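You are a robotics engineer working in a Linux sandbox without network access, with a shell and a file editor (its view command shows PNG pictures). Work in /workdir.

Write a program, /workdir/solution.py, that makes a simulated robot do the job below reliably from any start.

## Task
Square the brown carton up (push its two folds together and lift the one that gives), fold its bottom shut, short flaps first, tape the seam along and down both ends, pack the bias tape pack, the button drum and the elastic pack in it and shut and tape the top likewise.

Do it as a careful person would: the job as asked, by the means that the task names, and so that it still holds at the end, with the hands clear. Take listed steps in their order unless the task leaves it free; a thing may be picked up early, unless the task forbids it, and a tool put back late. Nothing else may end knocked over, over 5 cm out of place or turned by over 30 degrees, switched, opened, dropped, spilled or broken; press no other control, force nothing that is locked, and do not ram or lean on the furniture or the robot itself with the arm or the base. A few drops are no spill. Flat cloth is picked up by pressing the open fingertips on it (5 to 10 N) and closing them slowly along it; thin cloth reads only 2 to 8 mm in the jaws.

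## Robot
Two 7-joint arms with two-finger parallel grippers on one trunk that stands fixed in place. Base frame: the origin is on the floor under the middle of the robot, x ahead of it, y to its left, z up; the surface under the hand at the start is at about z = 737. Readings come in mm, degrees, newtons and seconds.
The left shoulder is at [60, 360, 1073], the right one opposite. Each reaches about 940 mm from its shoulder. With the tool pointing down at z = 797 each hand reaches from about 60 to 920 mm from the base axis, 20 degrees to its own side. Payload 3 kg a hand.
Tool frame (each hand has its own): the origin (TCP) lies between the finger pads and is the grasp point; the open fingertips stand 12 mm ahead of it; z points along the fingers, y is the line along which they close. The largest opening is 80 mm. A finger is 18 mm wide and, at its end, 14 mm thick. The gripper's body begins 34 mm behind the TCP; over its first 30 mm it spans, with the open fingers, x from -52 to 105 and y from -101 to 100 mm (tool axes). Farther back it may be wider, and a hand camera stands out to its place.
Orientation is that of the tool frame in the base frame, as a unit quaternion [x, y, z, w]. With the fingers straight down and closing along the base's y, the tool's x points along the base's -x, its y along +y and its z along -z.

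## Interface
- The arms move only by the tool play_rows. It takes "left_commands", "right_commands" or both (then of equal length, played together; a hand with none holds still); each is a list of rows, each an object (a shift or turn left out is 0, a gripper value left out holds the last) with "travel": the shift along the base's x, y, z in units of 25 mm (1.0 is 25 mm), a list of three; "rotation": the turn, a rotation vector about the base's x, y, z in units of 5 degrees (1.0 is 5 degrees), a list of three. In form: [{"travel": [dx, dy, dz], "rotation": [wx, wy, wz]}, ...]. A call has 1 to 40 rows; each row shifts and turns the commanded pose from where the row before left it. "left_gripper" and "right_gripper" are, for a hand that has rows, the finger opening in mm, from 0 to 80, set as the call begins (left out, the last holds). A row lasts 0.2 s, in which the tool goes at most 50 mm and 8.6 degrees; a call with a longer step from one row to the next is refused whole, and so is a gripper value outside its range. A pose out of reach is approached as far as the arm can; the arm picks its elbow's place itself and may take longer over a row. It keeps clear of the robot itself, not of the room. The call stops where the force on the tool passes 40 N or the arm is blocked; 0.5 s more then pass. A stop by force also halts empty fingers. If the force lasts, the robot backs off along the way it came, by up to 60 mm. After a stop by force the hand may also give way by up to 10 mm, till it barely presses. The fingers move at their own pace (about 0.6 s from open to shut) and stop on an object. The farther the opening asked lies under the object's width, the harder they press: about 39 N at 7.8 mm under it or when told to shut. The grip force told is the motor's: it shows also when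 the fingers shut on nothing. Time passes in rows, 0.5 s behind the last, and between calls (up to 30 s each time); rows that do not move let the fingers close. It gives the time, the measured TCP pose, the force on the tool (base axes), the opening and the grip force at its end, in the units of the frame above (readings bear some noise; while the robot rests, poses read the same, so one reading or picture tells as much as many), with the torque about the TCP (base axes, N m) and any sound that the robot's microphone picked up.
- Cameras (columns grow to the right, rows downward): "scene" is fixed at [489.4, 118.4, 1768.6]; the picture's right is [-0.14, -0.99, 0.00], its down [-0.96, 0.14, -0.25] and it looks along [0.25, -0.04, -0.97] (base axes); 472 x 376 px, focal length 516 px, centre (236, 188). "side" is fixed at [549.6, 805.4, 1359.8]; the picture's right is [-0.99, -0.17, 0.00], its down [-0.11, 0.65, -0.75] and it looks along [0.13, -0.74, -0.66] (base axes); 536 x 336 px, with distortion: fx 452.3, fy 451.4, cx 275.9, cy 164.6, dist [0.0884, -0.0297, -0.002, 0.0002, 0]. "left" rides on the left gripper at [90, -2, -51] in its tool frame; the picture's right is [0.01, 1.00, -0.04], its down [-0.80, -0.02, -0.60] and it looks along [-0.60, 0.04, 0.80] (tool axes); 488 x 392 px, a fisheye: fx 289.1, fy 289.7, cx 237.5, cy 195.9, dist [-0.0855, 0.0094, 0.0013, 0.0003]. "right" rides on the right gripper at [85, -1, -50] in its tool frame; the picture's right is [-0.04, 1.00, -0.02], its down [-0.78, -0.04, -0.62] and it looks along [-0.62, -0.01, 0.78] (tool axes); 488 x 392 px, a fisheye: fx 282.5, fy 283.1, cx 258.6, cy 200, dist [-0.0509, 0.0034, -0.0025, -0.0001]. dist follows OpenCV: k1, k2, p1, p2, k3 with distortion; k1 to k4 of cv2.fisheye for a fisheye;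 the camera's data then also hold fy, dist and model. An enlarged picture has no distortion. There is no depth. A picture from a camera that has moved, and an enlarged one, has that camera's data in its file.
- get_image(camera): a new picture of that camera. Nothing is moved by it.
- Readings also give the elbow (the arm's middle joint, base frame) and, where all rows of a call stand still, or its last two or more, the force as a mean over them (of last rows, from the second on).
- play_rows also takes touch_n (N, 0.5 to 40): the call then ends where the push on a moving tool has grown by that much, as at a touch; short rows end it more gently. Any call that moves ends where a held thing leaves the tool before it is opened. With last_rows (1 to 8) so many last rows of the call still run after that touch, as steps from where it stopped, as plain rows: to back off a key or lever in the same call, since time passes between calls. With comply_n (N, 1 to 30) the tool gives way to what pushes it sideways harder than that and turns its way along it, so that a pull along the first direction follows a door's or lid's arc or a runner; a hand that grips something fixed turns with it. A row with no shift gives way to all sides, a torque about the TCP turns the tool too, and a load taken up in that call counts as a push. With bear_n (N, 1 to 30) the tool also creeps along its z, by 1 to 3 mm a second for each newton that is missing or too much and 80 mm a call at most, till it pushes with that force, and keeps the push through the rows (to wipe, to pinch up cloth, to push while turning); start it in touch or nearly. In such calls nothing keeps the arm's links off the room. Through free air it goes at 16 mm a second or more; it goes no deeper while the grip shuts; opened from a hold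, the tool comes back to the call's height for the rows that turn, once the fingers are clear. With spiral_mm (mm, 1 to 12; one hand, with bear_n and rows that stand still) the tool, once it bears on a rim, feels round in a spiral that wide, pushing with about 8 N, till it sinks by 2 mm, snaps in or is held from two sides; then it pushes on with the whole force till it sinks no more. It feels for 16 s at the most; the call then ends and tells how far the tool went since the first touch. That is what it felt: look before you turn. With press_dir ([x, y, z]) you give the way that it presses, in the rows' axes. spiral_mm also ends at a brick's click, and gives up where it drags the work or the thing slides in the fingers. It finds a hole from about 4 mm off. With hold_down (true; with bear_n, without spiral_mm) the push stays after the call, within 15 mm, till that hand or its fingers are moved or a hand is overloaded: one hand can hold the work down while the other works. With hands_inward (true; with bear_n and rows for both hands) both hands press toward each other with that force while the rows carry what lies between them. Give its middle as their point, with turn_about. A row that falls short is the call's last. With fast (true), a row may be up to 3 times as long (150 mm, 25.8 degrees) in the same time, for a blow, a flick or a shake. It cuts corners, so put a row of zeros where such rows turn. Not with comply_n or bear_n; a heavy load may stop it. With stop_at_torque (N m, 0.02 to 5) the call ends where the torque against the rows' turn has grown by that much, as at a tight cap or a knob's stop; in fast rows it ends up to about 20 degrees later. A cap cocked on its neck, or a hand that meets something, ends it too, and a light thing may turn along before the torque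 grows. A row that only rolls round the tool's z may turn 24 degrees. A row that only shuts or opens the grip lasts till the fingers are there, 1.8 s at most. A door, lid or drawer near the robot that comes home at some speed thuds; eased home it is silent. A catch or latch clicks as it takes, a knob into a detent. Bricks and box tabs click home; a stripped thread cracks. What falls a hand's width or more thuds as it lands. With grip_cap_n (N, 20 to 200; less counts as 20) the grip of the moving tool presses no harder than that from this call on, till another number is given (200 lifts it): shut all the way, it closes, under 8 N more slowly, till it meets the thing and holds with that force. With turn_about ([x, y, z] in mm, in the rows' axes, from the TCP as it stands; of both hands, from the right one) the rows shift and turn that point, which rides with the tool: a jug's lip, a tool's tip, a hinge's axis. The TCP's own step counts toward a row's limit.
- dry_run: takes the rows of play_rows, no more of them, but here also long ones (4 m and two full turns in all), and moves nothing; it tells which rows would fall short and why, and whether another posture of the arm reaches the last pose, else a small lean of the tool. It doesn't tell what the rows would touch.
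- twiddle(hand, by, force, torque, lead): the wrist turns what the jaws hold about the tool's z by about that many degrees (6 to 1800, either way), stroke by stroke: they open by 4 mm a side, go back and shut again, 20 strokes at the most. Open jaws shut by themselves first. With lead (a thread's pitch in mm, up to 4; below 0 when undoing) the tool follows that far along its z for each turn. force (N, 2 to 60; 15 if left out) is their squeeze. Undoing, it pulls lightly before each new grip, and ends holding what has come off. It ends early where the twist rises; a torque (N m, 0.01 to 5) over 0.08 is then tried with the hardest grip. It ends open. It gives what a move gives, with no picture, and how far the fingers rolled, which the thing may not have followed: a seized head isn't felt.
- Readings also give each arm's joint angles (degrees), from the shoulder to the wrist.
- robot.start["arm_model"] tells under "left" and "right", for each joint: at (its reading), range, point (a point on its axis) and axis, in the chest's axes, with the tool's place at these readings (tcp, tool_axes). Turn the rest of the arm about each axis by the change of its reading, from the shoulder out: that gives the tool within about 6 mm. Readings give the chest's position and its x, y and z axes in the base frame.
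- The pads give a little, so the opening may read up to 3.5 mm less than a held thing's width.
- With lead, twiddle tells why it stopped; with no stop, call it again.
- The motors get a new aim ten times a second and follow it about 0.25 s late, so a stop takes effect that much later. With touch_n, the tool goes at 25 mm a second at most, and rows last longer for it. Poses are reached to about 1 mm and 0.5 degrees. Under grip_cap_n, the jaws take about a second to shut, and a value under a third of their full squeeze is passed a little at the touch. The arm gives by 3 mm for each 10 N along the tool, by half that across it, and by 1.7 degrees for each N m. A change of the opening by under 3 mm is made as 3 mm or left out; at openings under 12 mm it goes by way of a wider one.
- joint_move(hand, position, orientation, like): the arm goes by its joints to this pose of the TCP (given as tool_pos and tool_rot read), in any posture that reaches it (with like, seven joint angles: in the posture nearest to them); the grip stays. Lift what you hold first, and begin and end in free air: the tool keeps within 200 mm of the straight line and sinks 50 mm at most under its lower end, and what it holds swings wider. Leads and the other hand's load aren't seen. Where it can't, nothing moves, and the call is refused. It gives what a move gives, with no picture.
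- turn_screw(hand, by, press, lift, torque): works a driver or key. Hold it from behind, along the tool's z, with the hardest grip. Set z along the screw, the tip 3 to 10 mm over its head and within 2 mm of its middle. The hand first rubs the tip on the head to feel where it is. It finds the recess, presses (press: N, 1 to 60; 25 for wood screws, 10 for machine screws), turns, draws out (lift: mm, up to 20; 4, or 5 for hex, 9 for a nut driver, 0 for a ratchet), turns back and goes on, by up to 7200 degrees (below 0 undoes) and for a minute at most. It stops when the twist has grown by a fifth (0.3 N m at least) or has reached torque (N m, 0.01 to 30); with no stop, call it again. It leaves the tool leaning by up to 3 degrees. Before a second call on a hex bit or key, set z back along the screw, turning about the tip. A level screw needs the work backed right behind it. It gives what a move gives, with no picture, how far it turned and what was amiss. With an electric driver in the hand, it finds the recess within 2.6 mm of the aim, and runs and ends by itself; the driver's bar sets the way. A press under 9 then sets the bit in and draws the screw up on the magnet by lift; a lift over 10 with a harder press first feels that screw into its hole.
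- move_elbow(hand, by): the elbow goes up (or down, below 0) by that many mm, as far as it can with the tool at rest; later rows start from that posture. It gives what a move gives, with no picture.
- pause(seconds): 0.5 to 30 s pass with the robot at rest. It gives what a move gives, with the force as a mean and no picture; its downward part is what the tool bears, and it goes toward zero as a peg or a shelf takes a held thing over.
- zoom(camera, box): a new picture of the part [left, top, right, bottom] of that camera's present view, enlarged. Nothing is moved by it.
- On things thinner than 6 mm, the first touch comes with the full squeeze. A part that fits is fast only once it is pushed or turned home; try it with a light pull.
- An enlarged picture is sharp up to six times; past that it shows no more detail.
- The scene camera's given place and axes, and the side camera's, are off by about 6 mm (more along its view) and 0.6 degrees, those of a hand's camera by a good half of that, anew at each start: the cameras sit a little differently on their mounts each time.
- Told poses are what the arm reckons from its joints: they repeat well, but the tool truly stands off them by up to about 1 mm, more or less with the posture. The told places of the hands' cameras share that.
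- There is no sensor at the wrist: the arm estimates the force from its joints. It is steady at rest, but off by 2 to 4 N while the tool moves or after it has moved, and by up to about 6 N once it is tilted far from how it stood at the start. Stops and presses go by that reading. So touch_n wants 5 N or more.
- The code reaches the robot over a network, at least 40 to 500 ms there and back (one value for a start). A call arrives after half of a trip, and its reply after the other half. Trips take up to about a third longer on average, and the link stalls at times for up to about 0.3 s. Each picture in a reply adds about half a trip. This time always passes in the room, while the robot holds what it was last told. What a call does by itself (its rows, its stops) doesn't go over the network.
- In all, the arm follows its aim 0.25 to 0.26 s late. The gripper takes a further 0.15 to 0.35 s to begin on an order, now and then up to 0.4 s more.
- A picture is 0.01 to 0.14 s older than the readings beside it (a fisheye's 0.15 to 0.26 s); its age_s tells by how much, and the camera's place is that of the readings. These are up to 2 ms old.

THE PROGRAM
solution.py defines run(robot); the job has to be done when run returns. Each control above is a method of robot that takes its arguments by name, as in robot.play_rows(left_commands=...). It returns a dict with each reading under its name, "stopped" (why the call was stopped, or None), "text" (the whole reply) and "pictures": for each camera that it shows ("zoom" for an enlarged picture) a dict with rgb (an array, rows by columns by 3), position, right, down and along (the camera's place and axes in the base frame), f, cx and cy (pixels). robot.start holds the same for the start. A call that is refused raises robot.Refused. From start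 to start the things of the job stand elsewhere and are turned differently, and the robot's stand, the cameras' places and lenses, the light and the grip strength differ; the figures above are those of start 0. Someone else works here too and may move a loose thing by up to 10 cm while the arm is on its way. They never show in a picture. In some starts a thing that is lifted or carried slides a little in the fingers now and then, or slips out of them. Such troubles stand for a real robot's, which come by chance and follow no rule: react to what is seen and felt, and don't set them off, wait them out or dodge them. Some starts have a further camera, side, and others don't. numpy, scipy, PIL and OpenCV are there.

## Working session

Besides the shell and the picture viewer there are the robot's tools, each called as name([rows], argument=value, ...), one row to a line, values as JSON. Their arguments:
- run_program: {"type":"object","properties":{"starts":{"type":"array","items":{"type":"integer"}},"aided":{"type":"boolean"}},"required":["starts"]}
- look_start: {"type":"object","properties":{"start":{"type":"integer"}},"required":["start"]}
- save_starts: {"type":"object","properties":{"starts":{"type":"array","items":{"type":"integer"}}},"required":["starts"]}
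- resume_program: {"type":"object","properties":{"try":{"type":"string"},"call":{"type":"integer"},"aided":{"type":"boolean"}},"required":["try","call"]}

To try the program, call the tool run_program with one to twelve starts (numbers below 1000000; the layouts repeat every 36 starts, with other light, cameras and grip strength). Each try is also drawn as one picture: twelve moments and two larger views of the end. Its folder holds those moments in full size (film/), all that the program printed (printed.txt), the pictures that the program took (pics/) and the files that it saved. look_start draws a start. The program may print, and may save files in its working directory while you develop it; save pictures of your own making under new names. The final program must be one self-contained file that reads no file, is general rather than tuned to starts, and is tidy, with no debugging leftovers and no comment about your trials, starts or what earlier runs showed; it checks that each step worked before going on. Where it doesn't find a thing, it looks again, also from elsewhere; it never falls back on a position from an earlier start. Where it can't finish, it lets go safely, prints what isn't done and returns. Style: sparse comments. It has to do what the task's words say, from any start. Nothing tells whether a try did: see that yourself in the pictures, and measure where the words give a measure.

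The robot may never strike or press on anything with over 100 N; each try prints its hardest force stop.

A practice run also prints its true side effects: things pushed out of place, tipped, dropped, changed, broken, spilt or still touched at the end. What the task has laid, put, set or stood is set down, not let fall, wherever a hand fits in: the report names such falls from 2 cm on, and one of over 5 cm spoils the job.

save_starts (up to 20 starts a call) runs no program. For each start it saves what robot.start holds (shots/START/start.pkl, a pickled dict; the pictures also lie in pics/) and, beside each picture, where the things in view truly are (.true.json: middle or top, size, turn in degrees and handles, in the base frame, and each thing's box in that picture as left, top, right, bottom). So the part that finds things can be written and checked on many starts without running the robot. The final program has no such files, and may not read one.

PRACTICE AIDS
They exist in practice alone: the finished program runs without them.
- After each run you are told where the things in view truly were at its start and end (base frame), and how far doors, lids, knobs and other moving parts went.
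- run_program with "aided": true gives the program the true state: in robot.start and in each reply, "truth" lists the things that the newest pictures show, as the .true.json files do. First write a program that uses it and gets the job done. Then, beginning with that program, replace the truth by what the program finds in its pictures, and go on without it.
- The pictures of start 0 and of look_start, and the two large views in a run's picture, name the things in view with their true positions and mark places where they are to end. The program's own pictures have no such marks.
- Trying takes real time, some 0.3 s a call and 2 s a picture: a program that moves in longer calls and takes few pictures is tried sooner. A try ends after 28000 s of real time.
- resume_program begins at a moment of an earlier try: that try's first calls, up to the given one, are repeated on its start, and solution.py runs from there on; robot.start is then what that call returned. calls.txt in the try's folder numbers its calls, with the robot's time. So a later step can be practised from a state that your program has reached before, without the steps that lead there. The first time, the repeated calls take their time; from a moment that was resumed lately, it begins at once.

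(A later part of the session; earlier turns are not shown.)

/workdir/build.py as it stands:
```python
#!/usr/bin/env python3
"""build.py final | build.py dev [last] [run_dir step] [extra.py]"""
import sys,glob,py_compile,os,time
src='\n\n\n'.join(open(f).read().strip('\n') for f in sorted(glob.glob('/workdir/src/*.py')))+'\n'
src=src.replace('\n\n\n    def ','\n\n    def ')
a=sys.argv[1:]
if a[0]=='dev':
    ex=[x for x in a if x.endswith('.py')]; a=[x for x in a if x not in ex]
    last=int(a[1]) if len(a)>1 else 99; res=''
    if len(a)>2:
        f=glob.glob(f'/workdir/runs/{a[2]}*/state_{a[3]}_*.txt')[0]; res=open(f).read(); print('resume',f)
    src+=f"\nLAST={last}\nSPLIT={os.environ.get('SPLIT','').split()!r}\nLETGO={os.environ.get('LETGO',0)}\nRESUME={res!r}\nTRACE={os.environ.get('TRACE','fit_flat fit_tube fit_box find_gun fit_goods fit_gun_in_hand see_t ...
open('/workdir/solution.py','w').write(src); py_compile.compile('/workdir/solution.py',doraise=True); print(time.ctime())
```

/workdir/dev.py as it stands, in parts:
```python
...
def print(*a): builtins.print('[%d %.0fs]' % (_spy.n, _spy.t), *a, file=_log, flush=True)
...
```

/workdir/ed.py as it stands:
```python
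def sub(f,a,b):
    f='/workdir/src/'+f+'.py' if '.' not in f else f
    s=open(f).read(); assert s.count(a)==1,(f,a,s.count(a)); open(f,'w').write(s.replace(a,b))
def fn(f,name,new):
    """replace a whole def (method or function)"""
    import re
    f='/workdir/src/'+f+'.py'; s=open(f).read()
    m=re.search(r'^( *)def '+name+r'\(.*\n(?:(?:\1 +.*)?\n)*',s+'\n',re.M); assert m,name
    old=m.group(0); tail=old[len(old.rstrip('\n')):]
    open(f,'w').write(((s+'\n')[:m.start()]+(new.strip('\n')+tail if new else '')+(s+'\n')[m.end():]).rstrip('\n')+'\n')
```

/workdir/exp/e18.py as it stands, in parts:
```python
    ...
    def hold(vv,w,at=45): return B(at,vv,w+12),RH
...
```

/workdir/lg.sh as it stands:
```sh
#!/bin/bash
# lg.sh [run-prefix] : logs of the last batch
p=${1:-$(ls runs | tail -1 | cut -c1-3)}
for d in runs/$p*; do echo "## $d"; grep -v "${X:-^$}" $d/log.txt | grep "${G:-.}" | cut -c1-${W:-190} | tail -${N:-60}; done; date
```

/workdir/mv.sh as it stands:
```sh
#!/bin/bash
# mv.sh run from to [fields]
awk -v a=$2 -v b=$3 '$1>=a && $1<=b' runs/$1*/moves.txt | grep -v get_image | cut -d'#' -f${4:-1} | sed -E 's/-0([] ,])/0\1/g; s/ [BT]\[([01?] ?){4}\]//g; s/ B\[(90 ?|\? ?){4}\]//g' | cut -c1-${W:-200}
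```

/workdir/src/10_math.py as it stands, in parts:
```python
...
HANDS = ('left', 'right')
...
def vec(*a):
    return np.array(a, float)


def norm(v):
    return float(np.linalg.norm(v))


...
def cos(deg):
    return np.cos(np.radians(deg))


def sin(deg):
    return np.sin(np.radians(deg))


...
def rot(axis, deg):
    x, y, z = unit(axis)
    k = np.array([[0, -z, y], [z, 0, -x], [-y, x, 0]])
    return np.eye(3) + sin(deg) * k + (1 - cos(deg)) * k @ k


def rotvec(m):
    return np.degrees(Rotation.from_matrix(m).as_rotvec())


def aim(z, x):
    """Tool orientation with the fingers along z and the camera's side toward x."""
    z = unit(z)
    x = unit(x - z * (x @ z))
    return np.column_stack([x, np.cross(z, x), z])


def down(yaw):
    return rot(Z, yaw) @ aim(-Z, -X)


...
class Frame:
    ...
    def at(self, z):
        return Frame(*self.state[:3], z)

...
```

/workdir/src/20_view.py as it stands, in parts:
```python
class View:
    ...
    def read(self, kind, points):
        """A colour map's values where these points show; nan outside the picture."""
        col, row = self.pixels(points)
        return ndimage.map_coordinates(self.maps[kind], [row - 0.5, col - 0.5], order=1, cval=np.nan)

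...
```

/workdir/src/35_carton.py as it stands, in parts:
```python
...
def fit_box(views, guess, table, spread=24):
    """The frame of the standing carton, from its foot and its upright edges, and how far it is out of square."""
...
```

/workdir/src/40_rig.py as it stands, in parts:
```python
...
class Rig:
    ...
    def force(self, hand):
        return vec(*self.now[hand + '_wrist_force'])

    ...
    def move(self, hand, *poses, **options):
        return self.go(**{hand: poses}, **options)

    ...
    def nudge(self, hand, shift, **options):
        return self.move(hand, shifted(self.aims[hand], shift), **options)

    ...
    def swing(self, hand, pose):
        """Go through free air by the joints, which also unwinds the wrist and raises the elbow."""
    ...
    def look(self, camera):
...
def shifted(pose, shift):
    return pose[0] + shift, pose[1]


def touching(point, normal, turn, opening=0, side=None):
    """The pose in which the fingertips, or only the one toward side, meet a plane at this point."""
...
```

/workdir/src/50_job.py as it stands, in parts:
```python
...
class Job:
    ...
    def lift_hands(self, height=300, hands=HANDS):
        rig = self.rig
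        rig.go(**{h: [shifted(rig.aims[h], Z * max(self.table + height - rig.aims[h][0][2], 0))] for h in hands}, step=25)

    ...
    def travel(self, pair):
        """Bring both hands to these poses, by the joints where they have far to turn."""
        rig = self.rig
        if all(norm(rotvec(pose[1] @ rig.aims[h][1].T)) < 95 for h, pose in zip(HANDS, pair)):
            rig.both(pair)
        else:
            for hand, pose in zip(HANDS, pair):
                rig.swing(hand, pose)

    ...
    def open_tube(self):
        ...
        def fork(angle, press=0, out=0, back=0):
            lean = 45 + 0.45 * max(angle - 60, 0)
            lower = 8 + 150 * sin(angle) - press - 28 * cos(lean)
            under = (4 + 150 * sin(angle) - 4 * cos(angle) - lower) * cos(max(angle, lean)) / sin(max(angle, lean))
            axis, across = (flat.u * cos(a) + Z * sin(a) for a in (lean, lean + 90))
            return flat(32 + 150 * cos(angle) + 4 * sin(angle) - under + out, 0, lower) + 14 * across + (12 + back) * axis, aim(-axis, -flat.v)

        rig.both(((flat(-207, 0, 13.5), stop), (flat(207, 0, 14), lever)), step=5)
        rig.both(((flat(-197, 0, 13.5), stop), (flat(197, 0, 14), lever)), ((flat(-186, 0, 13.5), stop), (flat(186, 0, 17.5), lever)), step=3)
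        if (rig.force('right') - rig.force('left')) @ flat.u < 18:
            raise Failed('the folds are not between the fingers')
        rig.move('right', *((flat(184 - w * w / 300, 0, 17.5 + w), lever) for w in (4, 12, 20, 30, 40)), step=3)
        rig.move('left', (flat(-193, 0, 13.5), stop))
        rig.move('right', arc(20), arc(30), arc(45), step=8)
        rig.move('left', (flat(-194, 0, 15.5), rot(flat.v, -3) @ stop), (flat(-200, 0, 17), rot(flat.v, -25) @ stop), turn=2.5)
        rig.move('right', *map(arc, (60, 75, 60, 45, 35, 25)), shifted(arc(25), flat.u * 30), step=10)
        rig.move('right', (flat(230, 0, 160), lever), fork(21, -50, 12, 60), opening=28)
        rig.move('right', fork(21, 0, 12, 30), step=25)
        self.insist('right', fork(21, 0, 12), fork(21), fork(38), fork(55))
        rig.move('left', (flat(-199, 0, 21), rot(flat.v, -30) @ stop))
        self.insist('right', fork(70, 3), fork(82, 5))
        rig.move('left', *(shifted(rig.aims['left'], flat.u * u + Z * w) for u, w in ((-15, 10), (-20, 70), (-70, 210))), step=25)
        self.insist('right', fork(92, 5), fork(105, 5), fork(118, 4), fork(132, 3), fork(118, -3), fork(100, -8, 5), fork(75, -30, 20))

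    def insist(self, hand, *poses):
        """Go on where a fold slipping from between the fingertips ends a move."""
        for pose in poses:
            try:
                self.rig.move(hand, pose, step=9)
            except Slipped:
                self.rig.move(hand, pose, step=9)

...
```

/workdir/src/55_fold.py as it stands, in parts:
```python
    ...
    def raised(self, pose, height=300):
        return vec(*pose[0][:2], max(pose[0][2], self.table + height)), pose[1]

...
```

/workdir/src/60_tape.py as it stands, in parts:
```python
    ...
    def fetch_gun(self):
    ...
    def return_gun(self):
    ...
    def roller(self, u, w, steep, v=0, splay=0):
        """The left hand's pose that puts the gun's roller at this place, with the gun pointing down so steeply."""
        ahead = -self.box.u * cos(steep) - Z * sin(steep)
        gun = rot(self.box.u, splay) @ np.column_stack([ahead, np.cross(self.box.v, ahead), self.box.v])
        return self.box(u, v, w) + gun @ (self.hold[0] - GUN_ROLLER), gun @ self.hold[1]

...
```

run_program(starts=[37,48,49,39], aided=true)

```text
start 37: the program ran to its end; ended at 283 s after 146 calls; force stops 0; side effects: post carton back bottom is still touched; post carton front bottom is still touched; tape gun is still touched; picture: runs/052_start37/film.png
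truly, at the start (base frame, mm): brown carton middle [611.0, 144.0, 749.0], turned -97.0 degrees; bias tape pack middle [610.0, -323.0, 774.0], turned -122.0 degrees; brown carton inside top [567.0, 149.0, 825.0], turned -97.0 degrees; button drum middle [553.0, -251.0, 775.0], turned 112.0 degrees; elastic pack middle [667.0, -256.0, 773.0], turned 54.0 degrees; red tape gun middle [578.0, 400.0, 776.0], turned 20.0 degrees; brown carton left wall middle [615.0, 178.0, 755.0], turned to 2.0 degrees (shut 90.0, open 0.0); brown carton left bottom flap middle [531.0, 188.0, 755.0], turned to 0.0 degrees (shut 90.0, open 0.0); brown carton left top flap middle [700.0, 169.0, 755.0], turned to 0.0 degrees (shut 90.0, open 0.0); brown carton front bottom flap middle [523.0, 154.0, 749.0], turned to 0.0 degrees (shut 90.0, open 0.0); brown carton front top flap middle [700.0, 133.0, 749.0], turned to 0.0 degrees (shut 90.0, open 0.0); order board middle [614.0, -286.0, 753.0], turned -92.0 degrees; brown carton back wall middle [594.0, -5.0, 758.0], turned to 178.0 degrees (shut 90.0, open 0.0); brown carton back bottom flap middle [506.0, 5.0, 758.0], turned to 0.0 degrees (shut 90.0, open 0.0); carton leaflet middle [874.0, 40.0, 880.0], turned -100.0 degrees; small yellow t-shirt middle [473.0, -529.0, 797.0], its own corners (two of the hem, then the upper outer ends) [[484.0, -608.0, 767.0], [470.0, -536.0, 767.0], [568.0, -473.0, 767.0], [401.0, -590.0, 767.0]], the middle of its top edge [490.0, -444.0, 771.0], 20% lying open
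truly, at the end (base frame, mm): brown carton middle [542.0, -21.0, 873.0], turned 10.0 degrees; bias tape pack middle [610.0, -323.0, 774.0], turned -122.0 degrees; brown carton inside top [529.0, 55.0, 918.0], turned 10.0 degrees; button drum middle [553.0, -251.0, 775.0], turned 112.0 degrees; elastic pack middle [667.0, -256.0, 773.0], turned 54.0 degrees; brown carton right bottom flap middle [605.0, 69.0, 920.0], turned to 89.9 degrees (shut 90.0, open 0.0); brown carton back bottom flap middle [529.0, 94.0, 924.0], turned to 90.1 degrees (shut 90.0, open 0.0); red tape gun middle [390.0, 29.0, 1051.0], turned 177.0 degrees; brown carton front bottom flap middle [536.0, 17.0, 924.0], turned to 90.2 degrees (shut 90.0, open 0.0); brown carton right wall middle [642.0, 74.0, 873.0], turned to 87.4 degrees (shut 90.0, open 0.0); brown carton back wall middle [522.0, 132.0, 873.0], turned to 92.6 degrees (shut 90.0, open 0.0); brown carton left bottom flap middle [460.0, 41.0, 920.0], turned to 89.9 degrees (shut 90.0, open 0.0); brown carton right top flap middle [642.0, 74.0, 789.0], turned to -0.0 degrees (shut 90.0, open 0.0); brown carton left wall middle [422.0, 37.0, 873.0], turned to 87.4 degrees (shut 90.0, open 0.0); brown carton back top flap middle [523.0, 130.0, 785.0], turned to 2.8 degrees (shut 90.0, open 0.0); brown carton front top flap middle [542.0, -22.0, 785.0], turned to -1.6 degrees (shut 90.0, open 0.0)
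truly, parts that move: brown carton left wall turns from 90 (shut) to 0 (open) degrees: 2 at the start, 2 to 132.9 on the way, 87.4 at the end; brown carton left bottom flap turns from 90 (shut) to 0 (open) degrees: 0 at the start, 0 to 99.5 on the way, 89.9 at the end; brown carton left top flap turns from 90 (shut) to 0 (open) degrees: 0 at the start, 0 to 0 on the way, 0 at the end; brown carton front bottom flap turns from 90 (shut) to 0 (open) degrees: 0 at the start, -0.6 to 90.3 on the way, 90.2 at the end; brown carton front top flap turns from 90 (shut) to 0 (open) degrees: 0 at the start, -2.4 to 3.3 on the way, -1.6 at the end; brown carton back wall turns from 90 (shut) to 0 (open) degrees: 178 at the start, 47.1 to 178 on the way, 92.6 at the end; brown carton back bottom flap turns from 90 (shut) to 0 (open) degrees: 0 at the start, -1.3 to 90.3 on the way, 90.1 at the end; brown carton right wall turns from 90 (shut) to 0 (open) degrees: 2 at the start, 2 to 132.9 on the way, 87.4 at the end

start 48: the program ran to its end; ended at 388 s after 156 calls; force stops 1, the hardest at 40 N; side effects: post carton back bottom is still touched; post carton front bottom is still touched; tape gun is still touched; picture: runs/052_start48/film.png
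truly, at the start (base frame, mm): bias tape pack middle [637.0, -335.0, 757.0], turned -58.0 degrees; brown carton inside top [637.0, 122.0, 810.0], turned -114.0 degrees; button drum middle [724.0, -289.0, 758.0], turned 98.0 degrees; elastic pack middle [720.0, -406.0, 756.0], turned -93.0 degrees; brown carton left bottom flap middle [614.0, 170.0, 740.0], turned to 0.0 degrees (shut 90.0, open 0.0); brown carton left wall middle [692.0, 136.0, 740.0], turned to 2.0 degrees (shut 90.0, open 0.0); brown carton front bottom flap middle [596.0, 140.0, 734.0], turned to 0.0 degrees (shut 90.0, open 0.0); brown carton left top flap middle [769.0, 102.0, 740.0], turned to 0.0 degrees (shut 90.0, open 0.0); brown carton back bottom flap middle [536.0, 2.0, 743.0], turned to 0.0 degrees (shut 90.0, open 0.0); brown carton front top flap middle [759.0, 68.0, 734.0], turned to 0.0 degrees (shut 90.0, open 0.0); brown carton back wall middle [617.0, -33.0, 743.0], turned to 178.0 degrees (shut 90.0, open 0.0); brown carton right bottom flap middle [525.0, -31.0, 736.0], turned to -0.0 degrees (shut 90.0, open 0.0); brown carton right wall middle [603.0, -66.0, 736.0], turned to 2.0 degrees (shut 90.0, open 0.0); order board middle [687.0, -327.0, 737.0], turned 167.0 degrees; brown carton back top flap middle [699.0, -69.0, 743.0], turned to 0.0 degrees (shut 90.0, open 0.0); red tape gun middle [772.0, 321.0, 761.0], turned 8.0 degrees
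truly, at the end (base frame, mm): brown carton middle [538.0, -43.0, 858.0], turned 10.0 degrees; bias tape pack middle [637.0, -335.0, 757.0], turned -58.0 degrees; brown carton inside top [525.0, 32.0, 903.0], turned 10.0 degrees; button drum middle [724.0, -289.0, 758.0], turned 98.0 degrees; elastic pack middle [720.0, -406.0, 756.0], turned -93.0 degrees; brown carton right bottom flap middle [601.0, 47.0, 905.0], turned to 90.0 degrees (shut 90.0, open 0.0); red tape gun middle [378.0, 6.0, 1037.0], turned -166.0 degrees; brown carton back bottom flap middle [525.0, 71.0, 909.0], turned to 90.3 degrees (shut 90.0, open 0.0); brown carton front bottom flap middle [532.0, -6.0, 909.0], turned to 90.3 degrees (shut 90.0, open 0.0); brown carton right wall middle [638.0, 52.0, 858.0], turned to 87.4 degrees (shut 90.0, open 0.0); brown carton back wall middle [518.0, 109.0, 858.0], turned to 92.6 degrees (shut 90.0, open 0.0); brown carton left bottom flap middle [456.0, 19.0, 905.0], turned to 90.0 degrees (shut 90.0, open 0.0); brown carton right top flap middle [638.0, 52.0, 773.0], turned to -0.1 degrees (shut 90.0, open 0.0); brown carton left wall middle [418.0, 14.0, 858.0], turned to 87.4 degrees (shut 90.0, open 0.0); brown carton back top flap middle [519.0, 107.0, 770.0], turned to 3.8 degrees (shut 90.0, open 0.0); brown carton front top flap middle [539.0, -45.0, 770.0], turned to -2.8 degrees (shut 90.0, open 0.0)
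truly, parts that move: brown carton left bottom flap turns from 90 (shut) to 0 (open) degrees: 0 at the start, 0 to 99.3 on the way, 90 at the end; brown carton left wall turns from 90 (shut) to 0 (open) degrees: 2 at the start, 2 to 132.8 on the way, 87.4 at the end; brown carton front bottom flap turns from 90 (shut) to 0 (open) degrees: 0 at the start, -0.1 to 90.3 on the way, 90.3 at the end; brown carton left top flap turns from 90 (shut) to 0 (open) degrees: 0 at the start, 0 to 0 on the way, 0 at the end; brown carton back bottom flap turns from 90 (shut) to 0 (open) degrees: 0 at the start, -0.1 to 90.3 on the way, 90.3 at the end; brown carton front top flap turns from 90 (shut) to 0 (open) degrees: 0 at the start, -3.9 to 3.3 on the way, -2.8 at the end; brown carton back wall turns from 90 (shut) to 0 (open) degrees: 178 at the start, 47.2 to 178 on the way, 92.6 at the end; brown carton right bottom flap turns from 90 (shut) to 0 (open) degrees: -0 at the start, -0.1 to 90.8 on the way, 90 at the end

start 49: the program ran to its end; ended at 296 s after 134 calls; force stops 0; side effects: post carton back bottom is still touched; post carton front bottom is still touched; tape gun is still touched; picture: runs/052_start49/film.png
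truly, at the start (base frame, mm): bias tape pack middle [785.0, -204.0, 771.0], turned -92.0 degrees; brown carton inside top [625.0, 226.0, 823.0], turned -147.0 degrees; button drum middle [714.0, -266.0, 772.0], turned -79.0 degrees; elastic pack middle [693.0, -161.0, 770.0], turned 103.0 degrees; brown carton back bottom flap middle [476.0, 181.0, 756.0], turned to 0.0 degrees (shut 90.0, open 0.0); brown carton front bottom flap middle [601.0, 263.0, 747.0], turned to 0.0 degrees (shut 90.0, open 0.0); brown carton left bottom flap middle [633.0, 279.0, 753.0], turned to 0.0 degrees (shut 90.0, open 0.0); brown carton back wall middle [524.0, 107.0, 756.0], turned to 178.0 degrees (shut 90.0, open 0.0); brown carton left wall middle [679.0, 208.0, 753.0], turned to 2.0 degrees (shut 90.0, open 0.0); brown carton right bottom flap middle [448.0, 159.0, 749.0], turned to -0.0 degrees (shut 90.0, open 0.0); brown carton right wall middle [495.0, 88.0, 749.0], turned to 2.0 degrees (shut 90.0, open 0.0); brown carton right top flap middle [541.0, 17.0, 749.0], turned to -0.0 degrees (shut 90.0, open 0.0); brown carton back top flap middle [573.0, 32.0, 756.0], turned to 0.0 degrees (shut 90.0, open 0.0); brown carton left top flap middle [726.0, 137.0, 753.0], turned to 0.0 degrees (shut 90.0, open 0.0); brown carton front top flap middle [698.0, 114.0, 747.0], turned to 0.0 degrees (shut 90.0, open 0.0); order board middle [748.0, -200.0, 750.0], turned 17.0 degrees
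truly, at the end (base frame, mm): brown carton middle [573.0, 37.0, 871.0], turned 10.0 degrees; bias tape pack middle [785.0, -204.0, 771.0], turned -92.0 degrees; brown carton inside top [560.0, 113.0, 916.0], turned 10.0 degrees; button drum middle [714.0, -266.0, 772.0], turned -79.0 degrees; elastic pack middle [693.0, -161.0, 770.0], turned 103.0 degrees; brown carton right bottom flap middle [635.0, 128.0, 918.0], turned to 90.0 degrees (shut 90.0, open 0.0); brown carton back bottom flap middle [560.0, 152.0, 922.0], turned to 90.2 degrees (shut 90.0, open 0.0); red tape gun middle [411.0, 87.0, 1050.0], turned -163.0 degrees; brown carton front bottom flap middle [567.0, 75.0, 922.0], turned to 90.3 degrees (shut 90.0, open 0.0); brown carton right wall middle [673.0, 133.0, 871.0], turned to 87.4 degrees (shut 90.0, open 0.0); brown carton back wall middle [553.0, 190.0, 871.0], turned to 92.6 degrees (shut 90.0, open 0.0); brown carton left bottom flap middle [491.0, 99.0, 918.0], turned to 90.0 degrees (shut 90.0, open 0.0); brown carton right top flap middle [673.0, 133.0, 786.0], turned to -0.1 degrees (shut 90.0, open 0.0); brown carton left wall middle [453.0, 94.0, 871.0], turned to 87.4 degrees (shut 90.0, open 0.0); brown carton back top flap middle [553.0, 187.0, 783.0], turned to 3.5 degrees (shut 90.0, open 0.0); brown carton front top flap middle [573.0, 36.0, 783.0], turned to -1.9 degrees (shut 90.0, open 0.0)
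truly, parts that move: brown carton back bottom flap turns from 90 (shut) to 0 (open) degrees: 0 at the start, 0 to 90.3 on the way, 90.2 at the end; brown carton front bottom flap turns from 90 (shut) to 0 (open) degrees: 0 at the start, -0.3 to 90.3 on the way, 90.3 at the end; brown carton left bottom flap turns from 90 (shut) to 0 (open) degrees: 0 at the start, 0 to 99.4 on the way, 90 at the end; brown carton back wall turns from 90 (shut) to 0 (open) degrees: 178 at the start, 46.4 to 178 on the way, 92.6 at the end; brown carton left wall turns from 90 (shut) to 0 (open) degrees: 2 at the start, 2 to 133.6 on the way, 87.4 at the end; brown carton right bottom flap turns from 90 (shut) to 0 (open) degrees: -0 at the start, -0 to 90.7 on the way, 90 at the end; brown carton right wall turns from 90 (shut) to 0 (open) degrees: 2 at the start, 2 to 133.6 on the way, 87.4 at the end; brown carton right top flap turns from 90 (shut) to 0 (open) degrees: -0 at the start, -0.1 to -0 on the way, -0.1 at the end

start 39: the program ran to its end; ended at 279 s after 138 calls; force stops 0; side effects: post carton back bottom is still touched; post carton front bottom is still touched; tape gun is still touched; picture: runs/052_start39/film.png
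truly, at the start (base frame, mm): brown carton middle [702.0, 283.0, 745.0], turned -105.0 degrees; bias tape pack middle [705.0, -201.0, 770.0], turned -10.0 degrees; brown carton inside top [659.0, 294.0, 821.0], turned -105.0 degrees; button drum middle [659.0, -107.0, 769.0], turned 107.0 degrees; elastic pack middle [749.0, -135.0, 769.0], turned -45.0 degrees; brown carton back bottom flap middle [577.0, 161.0, 754.0], turned to 0.0 degrees (shut 90.0, open 0.0); brown carton right bottom flap middle [572.0, 127.0, 747.0], turned to -0.0 degrees (shut 90.0, open 0.0); brown carton front bottom flap middle [617.0, 306.0, 745.0], turned to 0.0 degrees (shut 90.0, open 0.0); brown carton left bottom flap middle [630.0, 339.0, 751.0], turned to 0.0 degrees (shut 90.0, open 0.0); brown carton back wall middle [663.0, 138.0, 754.0], turned to 178.0 degrees (shut 90.0, open 0.0); brown carton left wall middle [712.0, 316.0, 751.0], turned to 2.0 degrees (shut 90.0, open 0.0); order board middle [714.0, -169.0, 749.0], turned -86.0 degrees
truly, at the end (base frame, mm): brown carton middle [574.0, 38.0, 869.0], turned 10.0 degrees; bias tape pack middle [705.0, -201.0, 770.0], turned -10.0 degrees; brown carton inside top [560.0, 113.0, 914.0], turned 10.0 degrees; button drum middle [659.0, -107.0, 769.0], turned 107.0 degrees; elastic pack middle [749.0, -135.0, 769.0], turned -45.0 degrees; brown carton right bottom flap middle [635.0, 129.0, 916.0], turned to 90.0 degrees (shut 90.0, open 0.0); brown carton back bottom flap middle [559.0, 152.0, 920.0], turned to 90.3 degrees (shut 90.0, open 0.0); red tape gun middle [412.0, 87.0, 1049.0], turned -159.0 degrees; brown carton front bottom flap middle [567.0, 75.0, 920.0], turned to 90.3 degrees (shut 90.0, open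 0.0); brown carton right wall middle [673.0, 134.0, 869.0], turned to 87.4 degrees (shut 90.0, open 0.0); brown carton back wall middle [552.0, 190.0, 869.0], turned to 92.6 degrees (shut 90.0, open 0.0); brown carton left bottom flap middle [491.0, 99.0, 916.0], turned to 90.0 degrees (shut 90.0, open 0.0); brown carton left wall middle [453.0, 94.0, 869.0], turned to 87.4 degrees (shut 90.0, open 0.0); brown carton back top flap middle [553.0, 188.0, 781.0], turned to 3.6 degrees (shut 90.0, open 0.0); brown carton front top flap middle [574.0, 36.0, 781.0], turned to -2.2 degrees (shut 90.0, open 0.0); brown carton left top flap middle [453.0, 94.0, 784.0], turned to 0.0 degrees (shut 90.0, open 0.0)
truly, parts that move: brown carton back bottom flap turns from 90 (shut) to 0 (open) degrees: 0 at the start, 0 to 90.3 on the way, 90.3 at the end; brown carton right bottom flap turns from 90 (shut) to 0 (open) degrees: -0 at the start, -0 to 90.7 on the way, 90 at the end; brown carton front bottom flap turns from 90 (shut) to 0 (open) degrees: 0 at the start, 0 to 90.3 on the way, 90.3 at the end; brown carton left bottom flap turns from 90 (shut) to 0 (open) degrees: 0 at the start, 0 to 99.8 on the way, 90 at the end; brown carton back wall turns from 90 (shut) to 0 (open) degrees: 178 at the start, 47.2 to 178 on the way, 92.6 at the end; brown carton left wall turns from 90 (shut) to 0 (open) degrees: 2 at the start, 2 to 132.8 on the way, 87.4 at the end; brown carton right wall turns from 90 (shut) to 0 (open) degrees: 2 at the start, 2 to 132.8 on the way, 87.4 at the end; brown carton back top flap turns from 90 (shut) to 0 (open) degrees: 0 at the start, -0.7 to 4.6 on the way, 3.6 at the end
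```

```bash
cd /workdir && X="END\|done [012]" W=150 ./lg.sh | sed -E 's/ T\[[^]]*\]//; s/ +/ /g'
```

```text
## runs/052_start37
[42 75s] >> open_tube stopped in row 4 (right hand): the held thing left the tool
[70 128s] fit_box (467.0,72.2,-91.1,920.1) 6.12 ~ W88 B[0 -0 0 0] box 467,72,873 y-90 t90
[70 128s] done 3 stand it upside down W88 B[0 -0 0 0] box 467,72,873 y-90 t90 
[92 182s] done 4 fold the short bottom flaps W87 B[84 88 -0 43] box 467,71,873 y-91 t90 
[100 204s] done 5 fold the long bottom flaps W87 B[90 90 90 90] box 530,56,873 y10 t90 
[104 209s] fit_box (534.2,50.8,9.6,920.1) 0.27 ~ W87 B[90 90 90 90] box 531,56,873 y10 t90
[114 228s] grip 21.4
[114 228s] lifted r 255,314,5 F 0.1,2.0,-2.2 M0.15 w 22.1 61,1,-18 piv20 pry10 531,56,873 y10
[119 245s] (-135, -45, 82) r -135,2,-45 F -2.2,0.3,-4.3 M0.06 w 22.1 62,-1,-13 piv15 pry11 532,56,873 y10
[121 247s] (-125, -45, 82) r -128,2,-45 F -4.8,-0.2,-4.9 M0.52 w 22.1 62,-1,-12 piv14 pry11 532,56,873 y10
[125 253s] (-123, -45, 82) r -128,2,-45 F -5.3,-0.6,-6.1 M0.48 w 22.1 62,-0,-12 piv14 pry11 532,56,873 y10
[129 258s] (-121.5, -45, 82) r -126,1,-45 F -4.6,1.0,-3.3 M0.66 w 22.1 62,-1,-13 piv15 pry11 532,56,873 y10
[133 264s] (-120, -45, 82) r -125,2,-45 F -4.9,-0.5,-5.1 M0.62 w 22.1 61,-1,-12 piv15 pry12 532,56,873 y10
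[137 270s] (-118, -45, 82) r -124,1,-45 F -4.8,0.8,-4.9 M0.67 w 22.4 61,-1,-12 piv14 pry12 532,56,873 y10
[141 275s] (-115, -45, 82) r -121,1,-45 F -4.0,0.6,-3.7 M0.58 w 22.6 60,-2,-11 piv14 pry12 532,56,873 y10
[145 281s] (-111, -45, 82) r -117,1,-45 F -5.6,-0.2,-5.1 M0.65 w 22.9 59,-3,-11 piv14 pry14 532,56,873 y10
[146 283s] up r -117,1,-14 F -4.3,0.1,-6.4 M0.72 w 22.9 59,-4,-11 piv14 pry14 rip 532,56,873 y10
## runs/052_start39
[42 75s] >> open_tube stopped in row 4 (right hand): the held thing left the tool
[70 128s] fit_box (464.1,113.3,-90.0,915.7) 1.73 ~ W88 B[0 -0 0 0] box 468,112,869 y-90 t90
[70 128s] done 3 stand it upside down W88 B[0 -0 0 0] box 468,112,869 y-90 t90 
[92 183s] done 4 fold the short bottom flaps W87 B[84 89 0 44] box 464,112,869 y-90 t90 
[100 207s] done 5 fold the long bottom flaps W87 B[90 90 90 90] box 562,114,869 y10 t90 
[104 213s] fit_box (560.4,114.1,10.2,915.7) 0.34 ~ W87 B[90 90 90 90] box 562,114,869 y10 t90
[114 234s] grip 42.3
[114 234s] lifted r 526,313,4 F 0.0,0.2,-5.0 M0.03 w 22.0 60,-1,-16 piv18 pry11 562,114,869 y10
[119 251s] (-135, -45, 82) r -136,-0,-44 F -5.2,-2.3,-4.4 M-0.63 w 22.0 61,-1,-16 piv18 pry11 562,114,869 y10
[121 254s] (-125, -45, 82) r -126,-1,-45 F -3.5,-1.8,-3.1 M-0.58 w 22.0 61,-1,-16 piv17 pry11 562,114,869 y10
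[125 260s] (-123, -45, 82) r -125,-1,-44 F -5.8,-2.3,-3.5 M-0.51 w 22.0 61,-1,-16 piv18 pry11 rip 562,114,869 y10
[129 265s] (-121.5, -45, 82) r -125,-0,-45 F -7.2,-1.1,-4.1 M-0.37 w 22.0 61,-0,-16 piv17 pry11 562,114,869 y10
[133 271s] (-120, -45, 82) r -125,-1,-46 F -8.0,-3.1,-2.6 M-0.20 w 22.0 62,-0,-16 piv17 pry11 562,114,869 y10
[137 277s] (-118, -45, 82) r -124,-1,-45 F -8.0,-1.9,-3.1 M0.06 w 22.0 61,-1,-16 piv18 pry11 562,114,869 y10
[138 279s] up r -124,-1,-14 F -6.7,-1.4,-3.9 M-0.01 w 22.0 61,0,-16 piv17 pry10 rip 563,114,869 y10
## runs/052_start48
[42 93s] >> open_tube stopped in row 4 (right hand): the force on the tool passed its limit at 40 N 
[42 93s] Squaring stopped: stopped in row 4 (right hand): the force on the tool passed its limit at 40 N (the readings are from after the stop); the c
[92 215s] fit_box (468.5,29.5,-89.9,905.1) 0.01 ~ W90 B[0 -0 0 0] box 469,30,858 y-90 t90
[92 215s] done 3 stand it upside down W90 B[0 -0 0 0] box 469,30,858 y-90 t90 
[114 281s] done 4 fold the short bottom flaps W89 B[85 88 -0 44] box 468,30,858 y-90 t90 
[122 308s] done 5 fold the long bottom flaps W87 B[90 90 90 90] box 527,33,858 y10 t90 
[126 314s] fit_box (529.8,29.3,9.9,905.1) -0.08 ~ W87 B[90 90 90 90] box 527,33,858 y10 t90
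[136 340s] grip 26.6
[136 340s] lifted r 444,189,4 F 3.5,-0.7,-5.7 M0.40 w 22.0 61,0,-18 piv18 pry11 528,33,858 y10
[141 360s] (-135, -45, 82) r -136,3,-45 F 0.2,-0.4,-7.0 M0.01 w 22.0 62,-1,-17 piv17 pry11 528,33,858 y10
[143 363s] (-125, -45, 82) r -128,4,-46 F -3.9,-0.4,-6.7 M0.14 w 22.0 61,-1,-16 piv17 pry10 528,33,858 y10
[147 370s] (-123, -45, 82) r -128,4,-46 F -4.8,-0.8,-7.0 M0.34 w 22.0 61,-0,-17 piv18 pry10 rip 528,33,858 y10
[151 378s] (-121.5, -45, 82) r -127,4,-45 F -5.1,-0.4,-8.1 M0.58 w 22.0 62,0,-17 piv17 pry10 528,33,858 y10
[155 385s] (-120, -45, 82) r -127,4,-45 F -5.8,-0.8,-7.8 M0.62 w 22.0 62,0,-16 piv17 pry10 528,33,858 y10
[156 387s] up r -126,4,-15 F -4.8,0.5,-7.2 M0.60 w 22.0 62,-1,-17 piv17 pry11 rip 528,33,858 y10
## runs/052_start49
[42 84s] >> open_tube stopped in row 4 (right hand): the held thing left the tool
[70 140s] fit_box (466.7,113.2,-88.9,917.8) 1.27 ~ W90 B[0 -0 0 0] box 469,110,871 y-91 t90
[70 140s] done 3 stand it upside down W90 B[0 -0 0 0] box 469,110,871 y-91 t90 
[92 200s] done 4 fold the short bottom flaps W87 B[84 89 -0 44] box 468,110,871 y-89 t90 
[100 224s] done 5 fold the long bottom flaps W87 B[90 90 90 90] box 562,114,871 y10 t90 
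[104 230s] fit_box (560.1,114.7,10.4,917.8) 0.54 ~ W87 B[90 90 90 90] box 562,114,871 y10 t90
[114 253s] grip 28.8
[114 253s] lifted r 445,180,8 F 0.8,-0.0,-4.3 M0.09 w 22.0 60,-0,-14 piv18 pry11 562,114,871 y10
[119 272s] (-135, -45, 82) r -133,3,-44 F -0.1,0.7,-3.8 M-0.05 w 22.0 61,-0,-13 piv17 pry11 562,114,871 y10
[121 275s] (-125, -45, 82) r -124,2,-44 F 0.3,2.0,-4.2 M0.20 w 22.0 61,0,-13 piv17 pry10 563,114,871 y10
[125 281s] (-123, -45, 82) r -124,2,-44 F -1.9,0.9,-4.7 M0.39 w 22.0 61,0,-13 piv17 pry10 563,114,871 y10
[129 287s] (-121.5, -45, 82) r -124,2,-44 F -2.2,1.5,-4.7 M0.60 w 22.0 61,0,-14 piv17 pry10 rip 563,113,871 y10
[133 294s] (-120, -45, 82) r -123,2,-44 F -3.8,2.2,-4.0 M0.71 w 22.0 61,-1,-13 piv17 pry11 563,114,871 y10
[134 296s] up r -123,3,-14 F -2.3,1.6,-4.8 M0.57 w 22.0 60,0,-14 piv17 pry11 rip 563,114,871 y10
Mon Jan 4 11:46:11 UTC 2027
```

```bash
cd /workdir && W=220 ./mv.sh 051_start37 72 74 1,2 | sed -E 's/ R [0-9].*#/ #/'; W=220 ./mv.sh 049 138 158 1,2 | sed -E 's/ R [0-9].*#/ #/' | awk 'NR%4==1'; W=200 ./mv.sh 052_start48 33 44 1,2; W=200 ./mv.sh 052_start49 40 46 1,2
```

```text
72  L 767,176,869 F0,-1,3 w23 # -17,66,26,69,58,79,117 1,-26,0,149,0,58,1 
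73  L 792,182,870 F-1,0,-1 w23 # -13,71,21,58,61,84,120 1,-26,0,149,0,58,1 
74  L 804,183,871 F-1,1,-1 w23 R 450,-351,1050 F2,1,1 w80 W2 flat 602,70,749 y-97 t0 left hand out of reach, approached as far as the arm can: row 3 (row 3: joint 7 at its end (1 is at the shoulder); short by 3.0 mm and 
138 roll L 396,30,1054 F-5,0,-5 w22 # 32,-17,-2,158,117,59,41 23,36,12,87,22,70,-122 
142 roll L 383,27,1118 F-4,0,0 w24 # 32,-28,1,158,115,53,41 23,36,12,87,22,70,-122 
146 tape L 418,34,1107 F-2,1,-5 w23 # 30,-22,0,154,114,55,33 18,18,12,117,46,43,-105 
150 roll L 636,72,1119 F-2,0,-5 w22 # 21,10,-9,118,98,70,62 18,20,12,117,47,41,-106 
154 roll L 781,98,1072 F-1,-1,-5 w22 # 14,40,-11,82,96,83,111 18,20,12,117,47,41,-106 
158 roll L 773,96,1008 F-1,-1,-5 w22 # 13,44,-9,84,97,83,105 18,20,12,117,47,41,-106 
33 open_tube L 476,260,749 F0,0,-3 w40 R 507,-149,806 F-1,1,2 w40 W23 flat 491,62,735 y-85 t1  # -34,34,42,147,39,5,-122 18,21,7,138,-6,22,-65 
34 open_tube L 476,260,749 F0,0,-3 w40 R 512,-203,885 F-2,1,2 w28 W23 flat 491,62,734 y-85 t0  # -34,34,42,147,39,5,-122 0,11,8,139,64,50,-49 
35 open_tube L 475,260,750 F0,-1,-2 w40 R 506,-132,813 F-1,0,2 w28 W23 flat 491,62,734 y-85 t0  # -34,34,42,147,39,5,-122 8,23,10,134,77,41,-56 
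36 open_tube L 476,260,750 F1,0,-2 w40 R 504,-110,792 F-1,0,2 w28 W21 flat 491,63,734 y-85 t0  # -34,34,42,147,39,5,-122 9,27,12,132,80,38,-58 
37 open_tube L 476,260,750 F0,0,-2 w40 R 503,-99,792 F-2,-2,3 w28 W21 flat 491,63,734 y-85 t0  # -34,34,42,147,39,5,-122 10,28,13,131,81,38,-58 
38 open_tube L 476,261,750 F1,0,0 w40 R 502,-77,830 F-2,-2,0 w28 W36 flat 491,66,735 y-85 t1  # -34,34,42,147,39,5,-122 11,22,14,133,79,38,-52 
39 open_tube L 476,262,750 F0,4,2 w40 R 500,-50,862 F-2,-4,1 w29 W50 flat 491,65,738 y-85 t2  # -34,33,42,147,39,5,-122 13,19,15,132,78,37,-46 
40 open_tube L 476,260,754 F1,2,-2 w40 R 500,-50,862 F-2,-3,2 w29 W50 flat 491,66,738 y-85 t2  # -43,37,48,147,40,6,-127 13,19,15,132,78,37,-46 
41 open_tube L 476,262,755 F0,8,0 w40 R 499,-19,880 F-2,-6,4 w33 W65 flat 492,66,737 y-85 t2  # -43,36,48,147,40,6,-127 17,18,16,131,72,32,-36 
42 open_tube L 476,263,754 F1,2,-3 w40 R 496,7,888 F-1,-3,6 w29 W80 flat 493,63,734 y-85 t0 stopped in row 4 (right hand): the force on the tool passed its limit at 40 N  # -43,36,48,147,40,6,-127 22,
43 square L 476,262,754 F1,0,-3 w40 R 502,-62,895 F-1,1,1 w28 W26 flat 492,70,734 y-85 t0  # -43,36,48,147,40,6,-127 16,12,13,135,64,33,-31 
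44 lift_hands L 476,262,991 F0,0,-1 w40 R 502,-63,989 F-2,0,1 w28 W26 flat 492,70,734 y-85 t0  # -55,-27,56,148,61,64,-123 16,0,12,135,54,42,-18 
40 open_tube L 495,265,766 F0,3,0 w40 R 494,-46,874 F0,-2,-2 w29 W49 flat 497,71,751 y-90 t2  # -3,24,11,140,66,28,-146 9,16,22,135,82,33,-44 
41 open_tube L 495,268,767 F-1,9,0 w40 R 494,-15,892 F0,-7,0 w33 W64 flat 497,71,750 y-90 t2  # -4,24,11,140,66,28,-146 13,16,22,133,74,28,-33 
42 open_tube L 495,268,767 F0,4,-1 w40 R 494,14,902 F-1,-2,-1 w29 W82 flat 497,68,747 y-90 t0 stopped in row 4 (right hand): the held thing left the tool # -4,24,11,140,66,28,-146 19,16,21,130,62,24,-
43 open_tube L 495,268,768 F0,4,-1 w40 R 495,15,902 F-2,-4,8 w29 W82 flat 497,68,747 y-90 t0  # -4,24,11,140,66,28,-146 18,16,21,130,63,24,-19 
44 open_tube L 494,338,977 F2,1,-2 w40 R 495,15,902 F-1,-3,7 w29 W82 flat 497,68,747 y-90 t0  # -9,-9,2,144,38,54,-122 18,16,21,130,63,24,-19 
45 open_tube L 494,338,977 F2,1,-1 w40 R 495,41,905 F-3,-2,6 w30 W92 flat 497,68,747 y-90 t0  # -9,-8,2,144,38,54,-122 24,18,18,128,52,22,-6 
46 open_tube L 494,338,977 F2,1,-1 w40 R 495,73,902 F-2,-1,7 w30 W104 flat 497,68,747 y-90 t0  # -9,-8,2,144,38,54,-122 32,20,13,124,38,23,10 
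```

```bash
cd /workdir && python3 - <<'E'
from ed import *
sub('50_job',"""            lean = 45 + 0.45 * max(angle - 60, 0)
            lower = 8 + 150 * sin(angle) - press - 28 * cos(lean)""","""            lean, opening = 45 + 0.4 * max(angle - 60, 0), 28 + 0.35 * max(angle - 55, 0)
            lower = 8 + 150 * sin(angle) - press - opening * cos(lean)""")
sub('50_job',"""            return flat(32 + 150 * cos(angle) + 4 * sin(angle) - under + out, 0, lower) + 14 * across + (12 + back) * axis, aim(-axis, -flat.v)
""","""            tips = flat(32 + 150 * cos(angle) + 4 * sin(angle) - under + out, 0, lower) + opening / 2 * across
            return (tips + (12 + back) * axis, aim(-axis, -flat.v)), opening

        def bend(*stages):
            for pose, opening in stages:
                try:
                    rig.move('right', pose, opening=opening, step=9)
                except Slipped:
                    rig.move('right', pose, step=9)
""")
sub('50_job',"fork(21, -50, 12, 60), opening=28)","fork(21, -50, 12, 60)[0], opening=28)")
sub('50_job',"fork(21, 0, 12, 30), step=25)","fork(21, 0, 12, 30)[0], step=25)")
s=open('src/50_job.py').read().replace("self.insist('right', ","bend("); open('src/50_job.py','w').write(s)
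fn('50_job','insist','')
sub('50_job',"""        if all(norm(rotvec(pose[1] @ rig.aims[h][1].T)) < 95 for h, pose in zip(HANDS, pair)):""","""        if all(norm(rotvec(pose[1] @ rig.aims[h][1].T)) < 95 and abs(rig.now[h + '_joint angles'][2]) < 35 for h, pose in zip(HANDS, pair)):""")
fn('60_tape','tape','''
    def roll(self, *places, **options):
        self.rig.move('left', *(self.roller(*p) for p in places), **options)

    def tape(self):
        rig, roll = self.rig, self.roll
        rig.move('left', self.raised(shifted(rig.aims['left'], self.box.v * 120), 280))
        rig.swing('left', (self.box.at(self.table)(0, 215, 240), down(self.box.yaw - 90)))
        self.box = fit_box([rig.look('left')], self.box, self.table)[0] or self.box
        box = self.box
        rig.move('left', (box.at(self.table)(90, 300, 350), down(box.yaw)))
        self.fetch_gun()
        level = -20, max(self.table + 230 - box.origin[2], 115), 90, 430, 90
        roll(level, step=25, turn=6)
        self.hold = vec(12, 0, 33), rot(Y, -17) @ down(0)
        roll((-20, -55, 90, 225), step=25, turn=6)
        roll((-20, -55, 90, 109), step=10)
        roll((-20, -55, 90, 125), (-60, 45, 90, 125), (-160, 45, 85), (-150, -14, 82), (-142, -48, 82), step=20)
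        rig.heard = ''
        roll((-112, -48, 82), step=31, still=2)
        roll((-113, -2, 82), (-124, 4, 85), (-122, 28, 90), (-107, 28, 94), step=6, still=2)
        free = rig.force('left')[2]
        for w in range(16, 0, -3):
            roll((-107, w, 94), step=4, still=2)
            if rig.force('left')[2] > free + 7:
                break
        rise = rig.pose('left')[0][2] - rig.aims['left'][0][2]
        print('top', w, rise, rig.force('left')[2] - free)
        self.hold = self.hold[0] - X * (w + rise - 16.5), self.hold[1]
        roll((-50, 12, 94), step=6)
        beside = touching(box(30, -56, 6), Z, aim(box.v * sin(35) - Z * cos(35), -box.v))
        rig.nudge('right', Z * 25, step=15)
        rig.move('right', shifted(beside, Z * 18))
        rig.move('right', shifted(beside, -Z * 9), step=5)
        roll((40, 12, 94), (108, 12, 90), (110, 17, 80), (112, 19, 40), (133, 19, 37), (135, -4, 37), step=8, turn=5)
        roll((114, -5, 37), (114, -50, 37), step=6, still=2)
        roll((145, -58, 45), (185, -58, 65), (230, -58, 85), step=8, turn=5)
        print('heard', rig.heard.count('rip'), rig.heard.count('snap'))
        rig.nudge('right', Z * 30, step=15)
        rig.move('right', self.raised(shifted(rig.aims['right'], -box.v * 150)))
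        roll((200, 50, 90), (-20, 50, 90, 225), level, step=30, turn=6)
        self.return_gun()
        self.lift_hands()
''')
E
cat > exp/t4.py <<'E'
def extra(job):
    rig=job.rig; b=job.box
    rig.move('left',(b(-190,60,130),down(b.yaw-15))); rig.look('left')
    rig.move('left',(b(0,300,150),down(b.yaw-90)))
    rig.swing('right',(b(170,-60,90),down(b.yaw+150))); rig.look('right')
E
SPLIT="tape" TRACE="fit_box" ./build.py dev 7 052_start37 6 exp/t4.py
```

```text
resume /workdir/runs/052_start37/state_6_100.txt
Mon Jan  4 11:47:33 2027
```

resume_program(try="052_start37", call=100, aided=true)

```text
start 37: the program ran to its end; ended at 321 s after 62 calls; force stops 0; side effects: none; picture: runs/053_start37/film.png
truly, at the start (base frame, mm): brown carton middle [611.0, 144.0, 749.0], turned -97.0 degrees; bias tape pack middle [610.0, -323.0, 774.0], turned -122.0 degrees; brown carton inside top [567.0, 149.0, 825.0], turned -97.0 degrees; button drum middle [553.0, -251.0, 775.0], turned 112.0 degrees; elastic pack middle [667.0, -256.0, 773.0], turned 54.0 degrees; red tape gun middle [578.0, 400.0, 776.0], turned 20.0 degrees; brown carton left wall middle [615.0, 178.0, 755.0], turned to 2.0 degrees (shut 90.0, open 0.0); brown carton left bottom flap middle [531.0, 188.0, 755.0], turned to 0.0 degrees (shut 90.0, open 0.0); brown carton left top flap middle [700.0, 169.0, 755.0], turned to 0.0 degrees (shut 90.0, open 0.0); brown carton front bottom flap middle [523.0, 154.0, 749.0], turned to 0.0 degrees (shut 90.0, open 0.0); brown carton front top flap middle [700.0, 133.0, 749.0], turned to 0.0 degrees (shut 90.0, open 0.0); order board middle [614.0, -286.0, 753.0], turned -92.0 degrees; brown carton back wall middle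 [594.0, -5.0, 758.0], turned to 178.0 degrees (shut 90.0, open 0.0); brown carton back bottom flap middle [506.0, 5.0, 758.0], turned to 0.0 degrees (shut 90.0, open 0.0); carton leaflet middle [874.0, 40.0, 880.0], turned -100.0 degrees; small yellow t-shirt middle [473.0, -529.0, 797.0], its own corners (two of the hem, then the upper outer ends) [[484.0, -608.0, 767.0], [470.0, -536.0, 767.0], [568.0, -473.0, 767.0], [401.0, -590.0, 767.0]], the middle of its top edge [490.0, -444.0, 771.0], 20% lying open
truly, at the end (base frame, mm): brown carton middle [541.0, -22.0, 873.0], turned 10.0 degrees; bias tape pack middle [610.0, -323.0, 774.0], turned -122.0 degrees; brown carton inside top [528.0, 53.0, 918.0], turned 10.0 degrees; button drum middle [553.0, -251.0, 775.0], turned 112.0 degrees; elastic pack middle [667.0, -256.0, 773.0], turned 54.0 degrees; brown carton right bottom flap middle [603.0, 68.0, 920.0], turned to 90.0 degrees (shut 90.0, open 0.0); brown carton right wall middle [641.0, 73.0, 873.0], turned to 87.5 degrees (shut 90.0, open 0.0); brown carton front bottom flap middle [534.0, 15.0, 924.0], turned to 90.3 degrees (shut 90.0, open 0.0); brown carton back bottom flap middle [528.0, 92.0, 924.0], turned to 90.3 degrees (shut 90.0, open 0.0); brown carton right top flap middle [641.0, 73.0, 789.0], turned to -0.0 degrees (shut 90.0, open 0.0); carton leaflet middle [874.0, 40.0, 880.0], turned -100.0 degrees; brown carton back wall middle [521.0, 130.0, 873.0], turned to 92.5 degrees (shut 90.0, open 0.0); brown carton left bottom flap middle [459.0, 40.0, 920.0], turned to 90.0 degrees (shut 90.0, open 0.0); brown carton front top flap middle [541.0, -23.0, 785.0], turned to -0.5 degrees (shut 90.0, open 0.0); brown carton back top flap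 middle [521.0, 129.0, 785.0], turned to 1.7 degrees (shut 90.0, open 0.0); brown carton left wall middle [421.0, 35.0, 873.0], turned to 87.5 degrees (shut 90.0, open 0.0)
truly, parts that move: brown carton left wall turns from 90 (shut) to 0 (open) degrees: 2 at the start, 2 to 132.9 on the way, 87.5 at the end; brown carton left bottom flap turns from 90 (shut) to 0 (open) degrees: 0 at the start, 0 to 99.3 on the way, 90 at the end; brown carton left top flap turns from 90 (shut) to 0 (open) degrees: 0 at the start, 0 to 0 on the way, 0 at the end; brown carton front bottom flap turns from 90 (shut) to 0 (open) degrees: 0 at the start, -0.4 to 90.3 on the way, 90.3 at the end; brown carton front top flap turns from 90 (shut) to 0 (open) degrees: 0 at the start, -2.2 to 3.3 on the way, -0.5 at the end; brown carton back wall turns from 90 (shut) to 0 (open) degrees: 178 at the start, 47.1 to 178 on the way, 92.5 at the end; brown carton back bottom flap turns from 90 (shut) to 0 (open) degrees: 0 at the start, -0.7 to 90.3 on the way, 90.3 at the end; brown carton back top flap turns from 90 (shut) to 0 (open) degrees: 0 at the start, -1.4 to 3.3 on the way, 1.7 at the end
```

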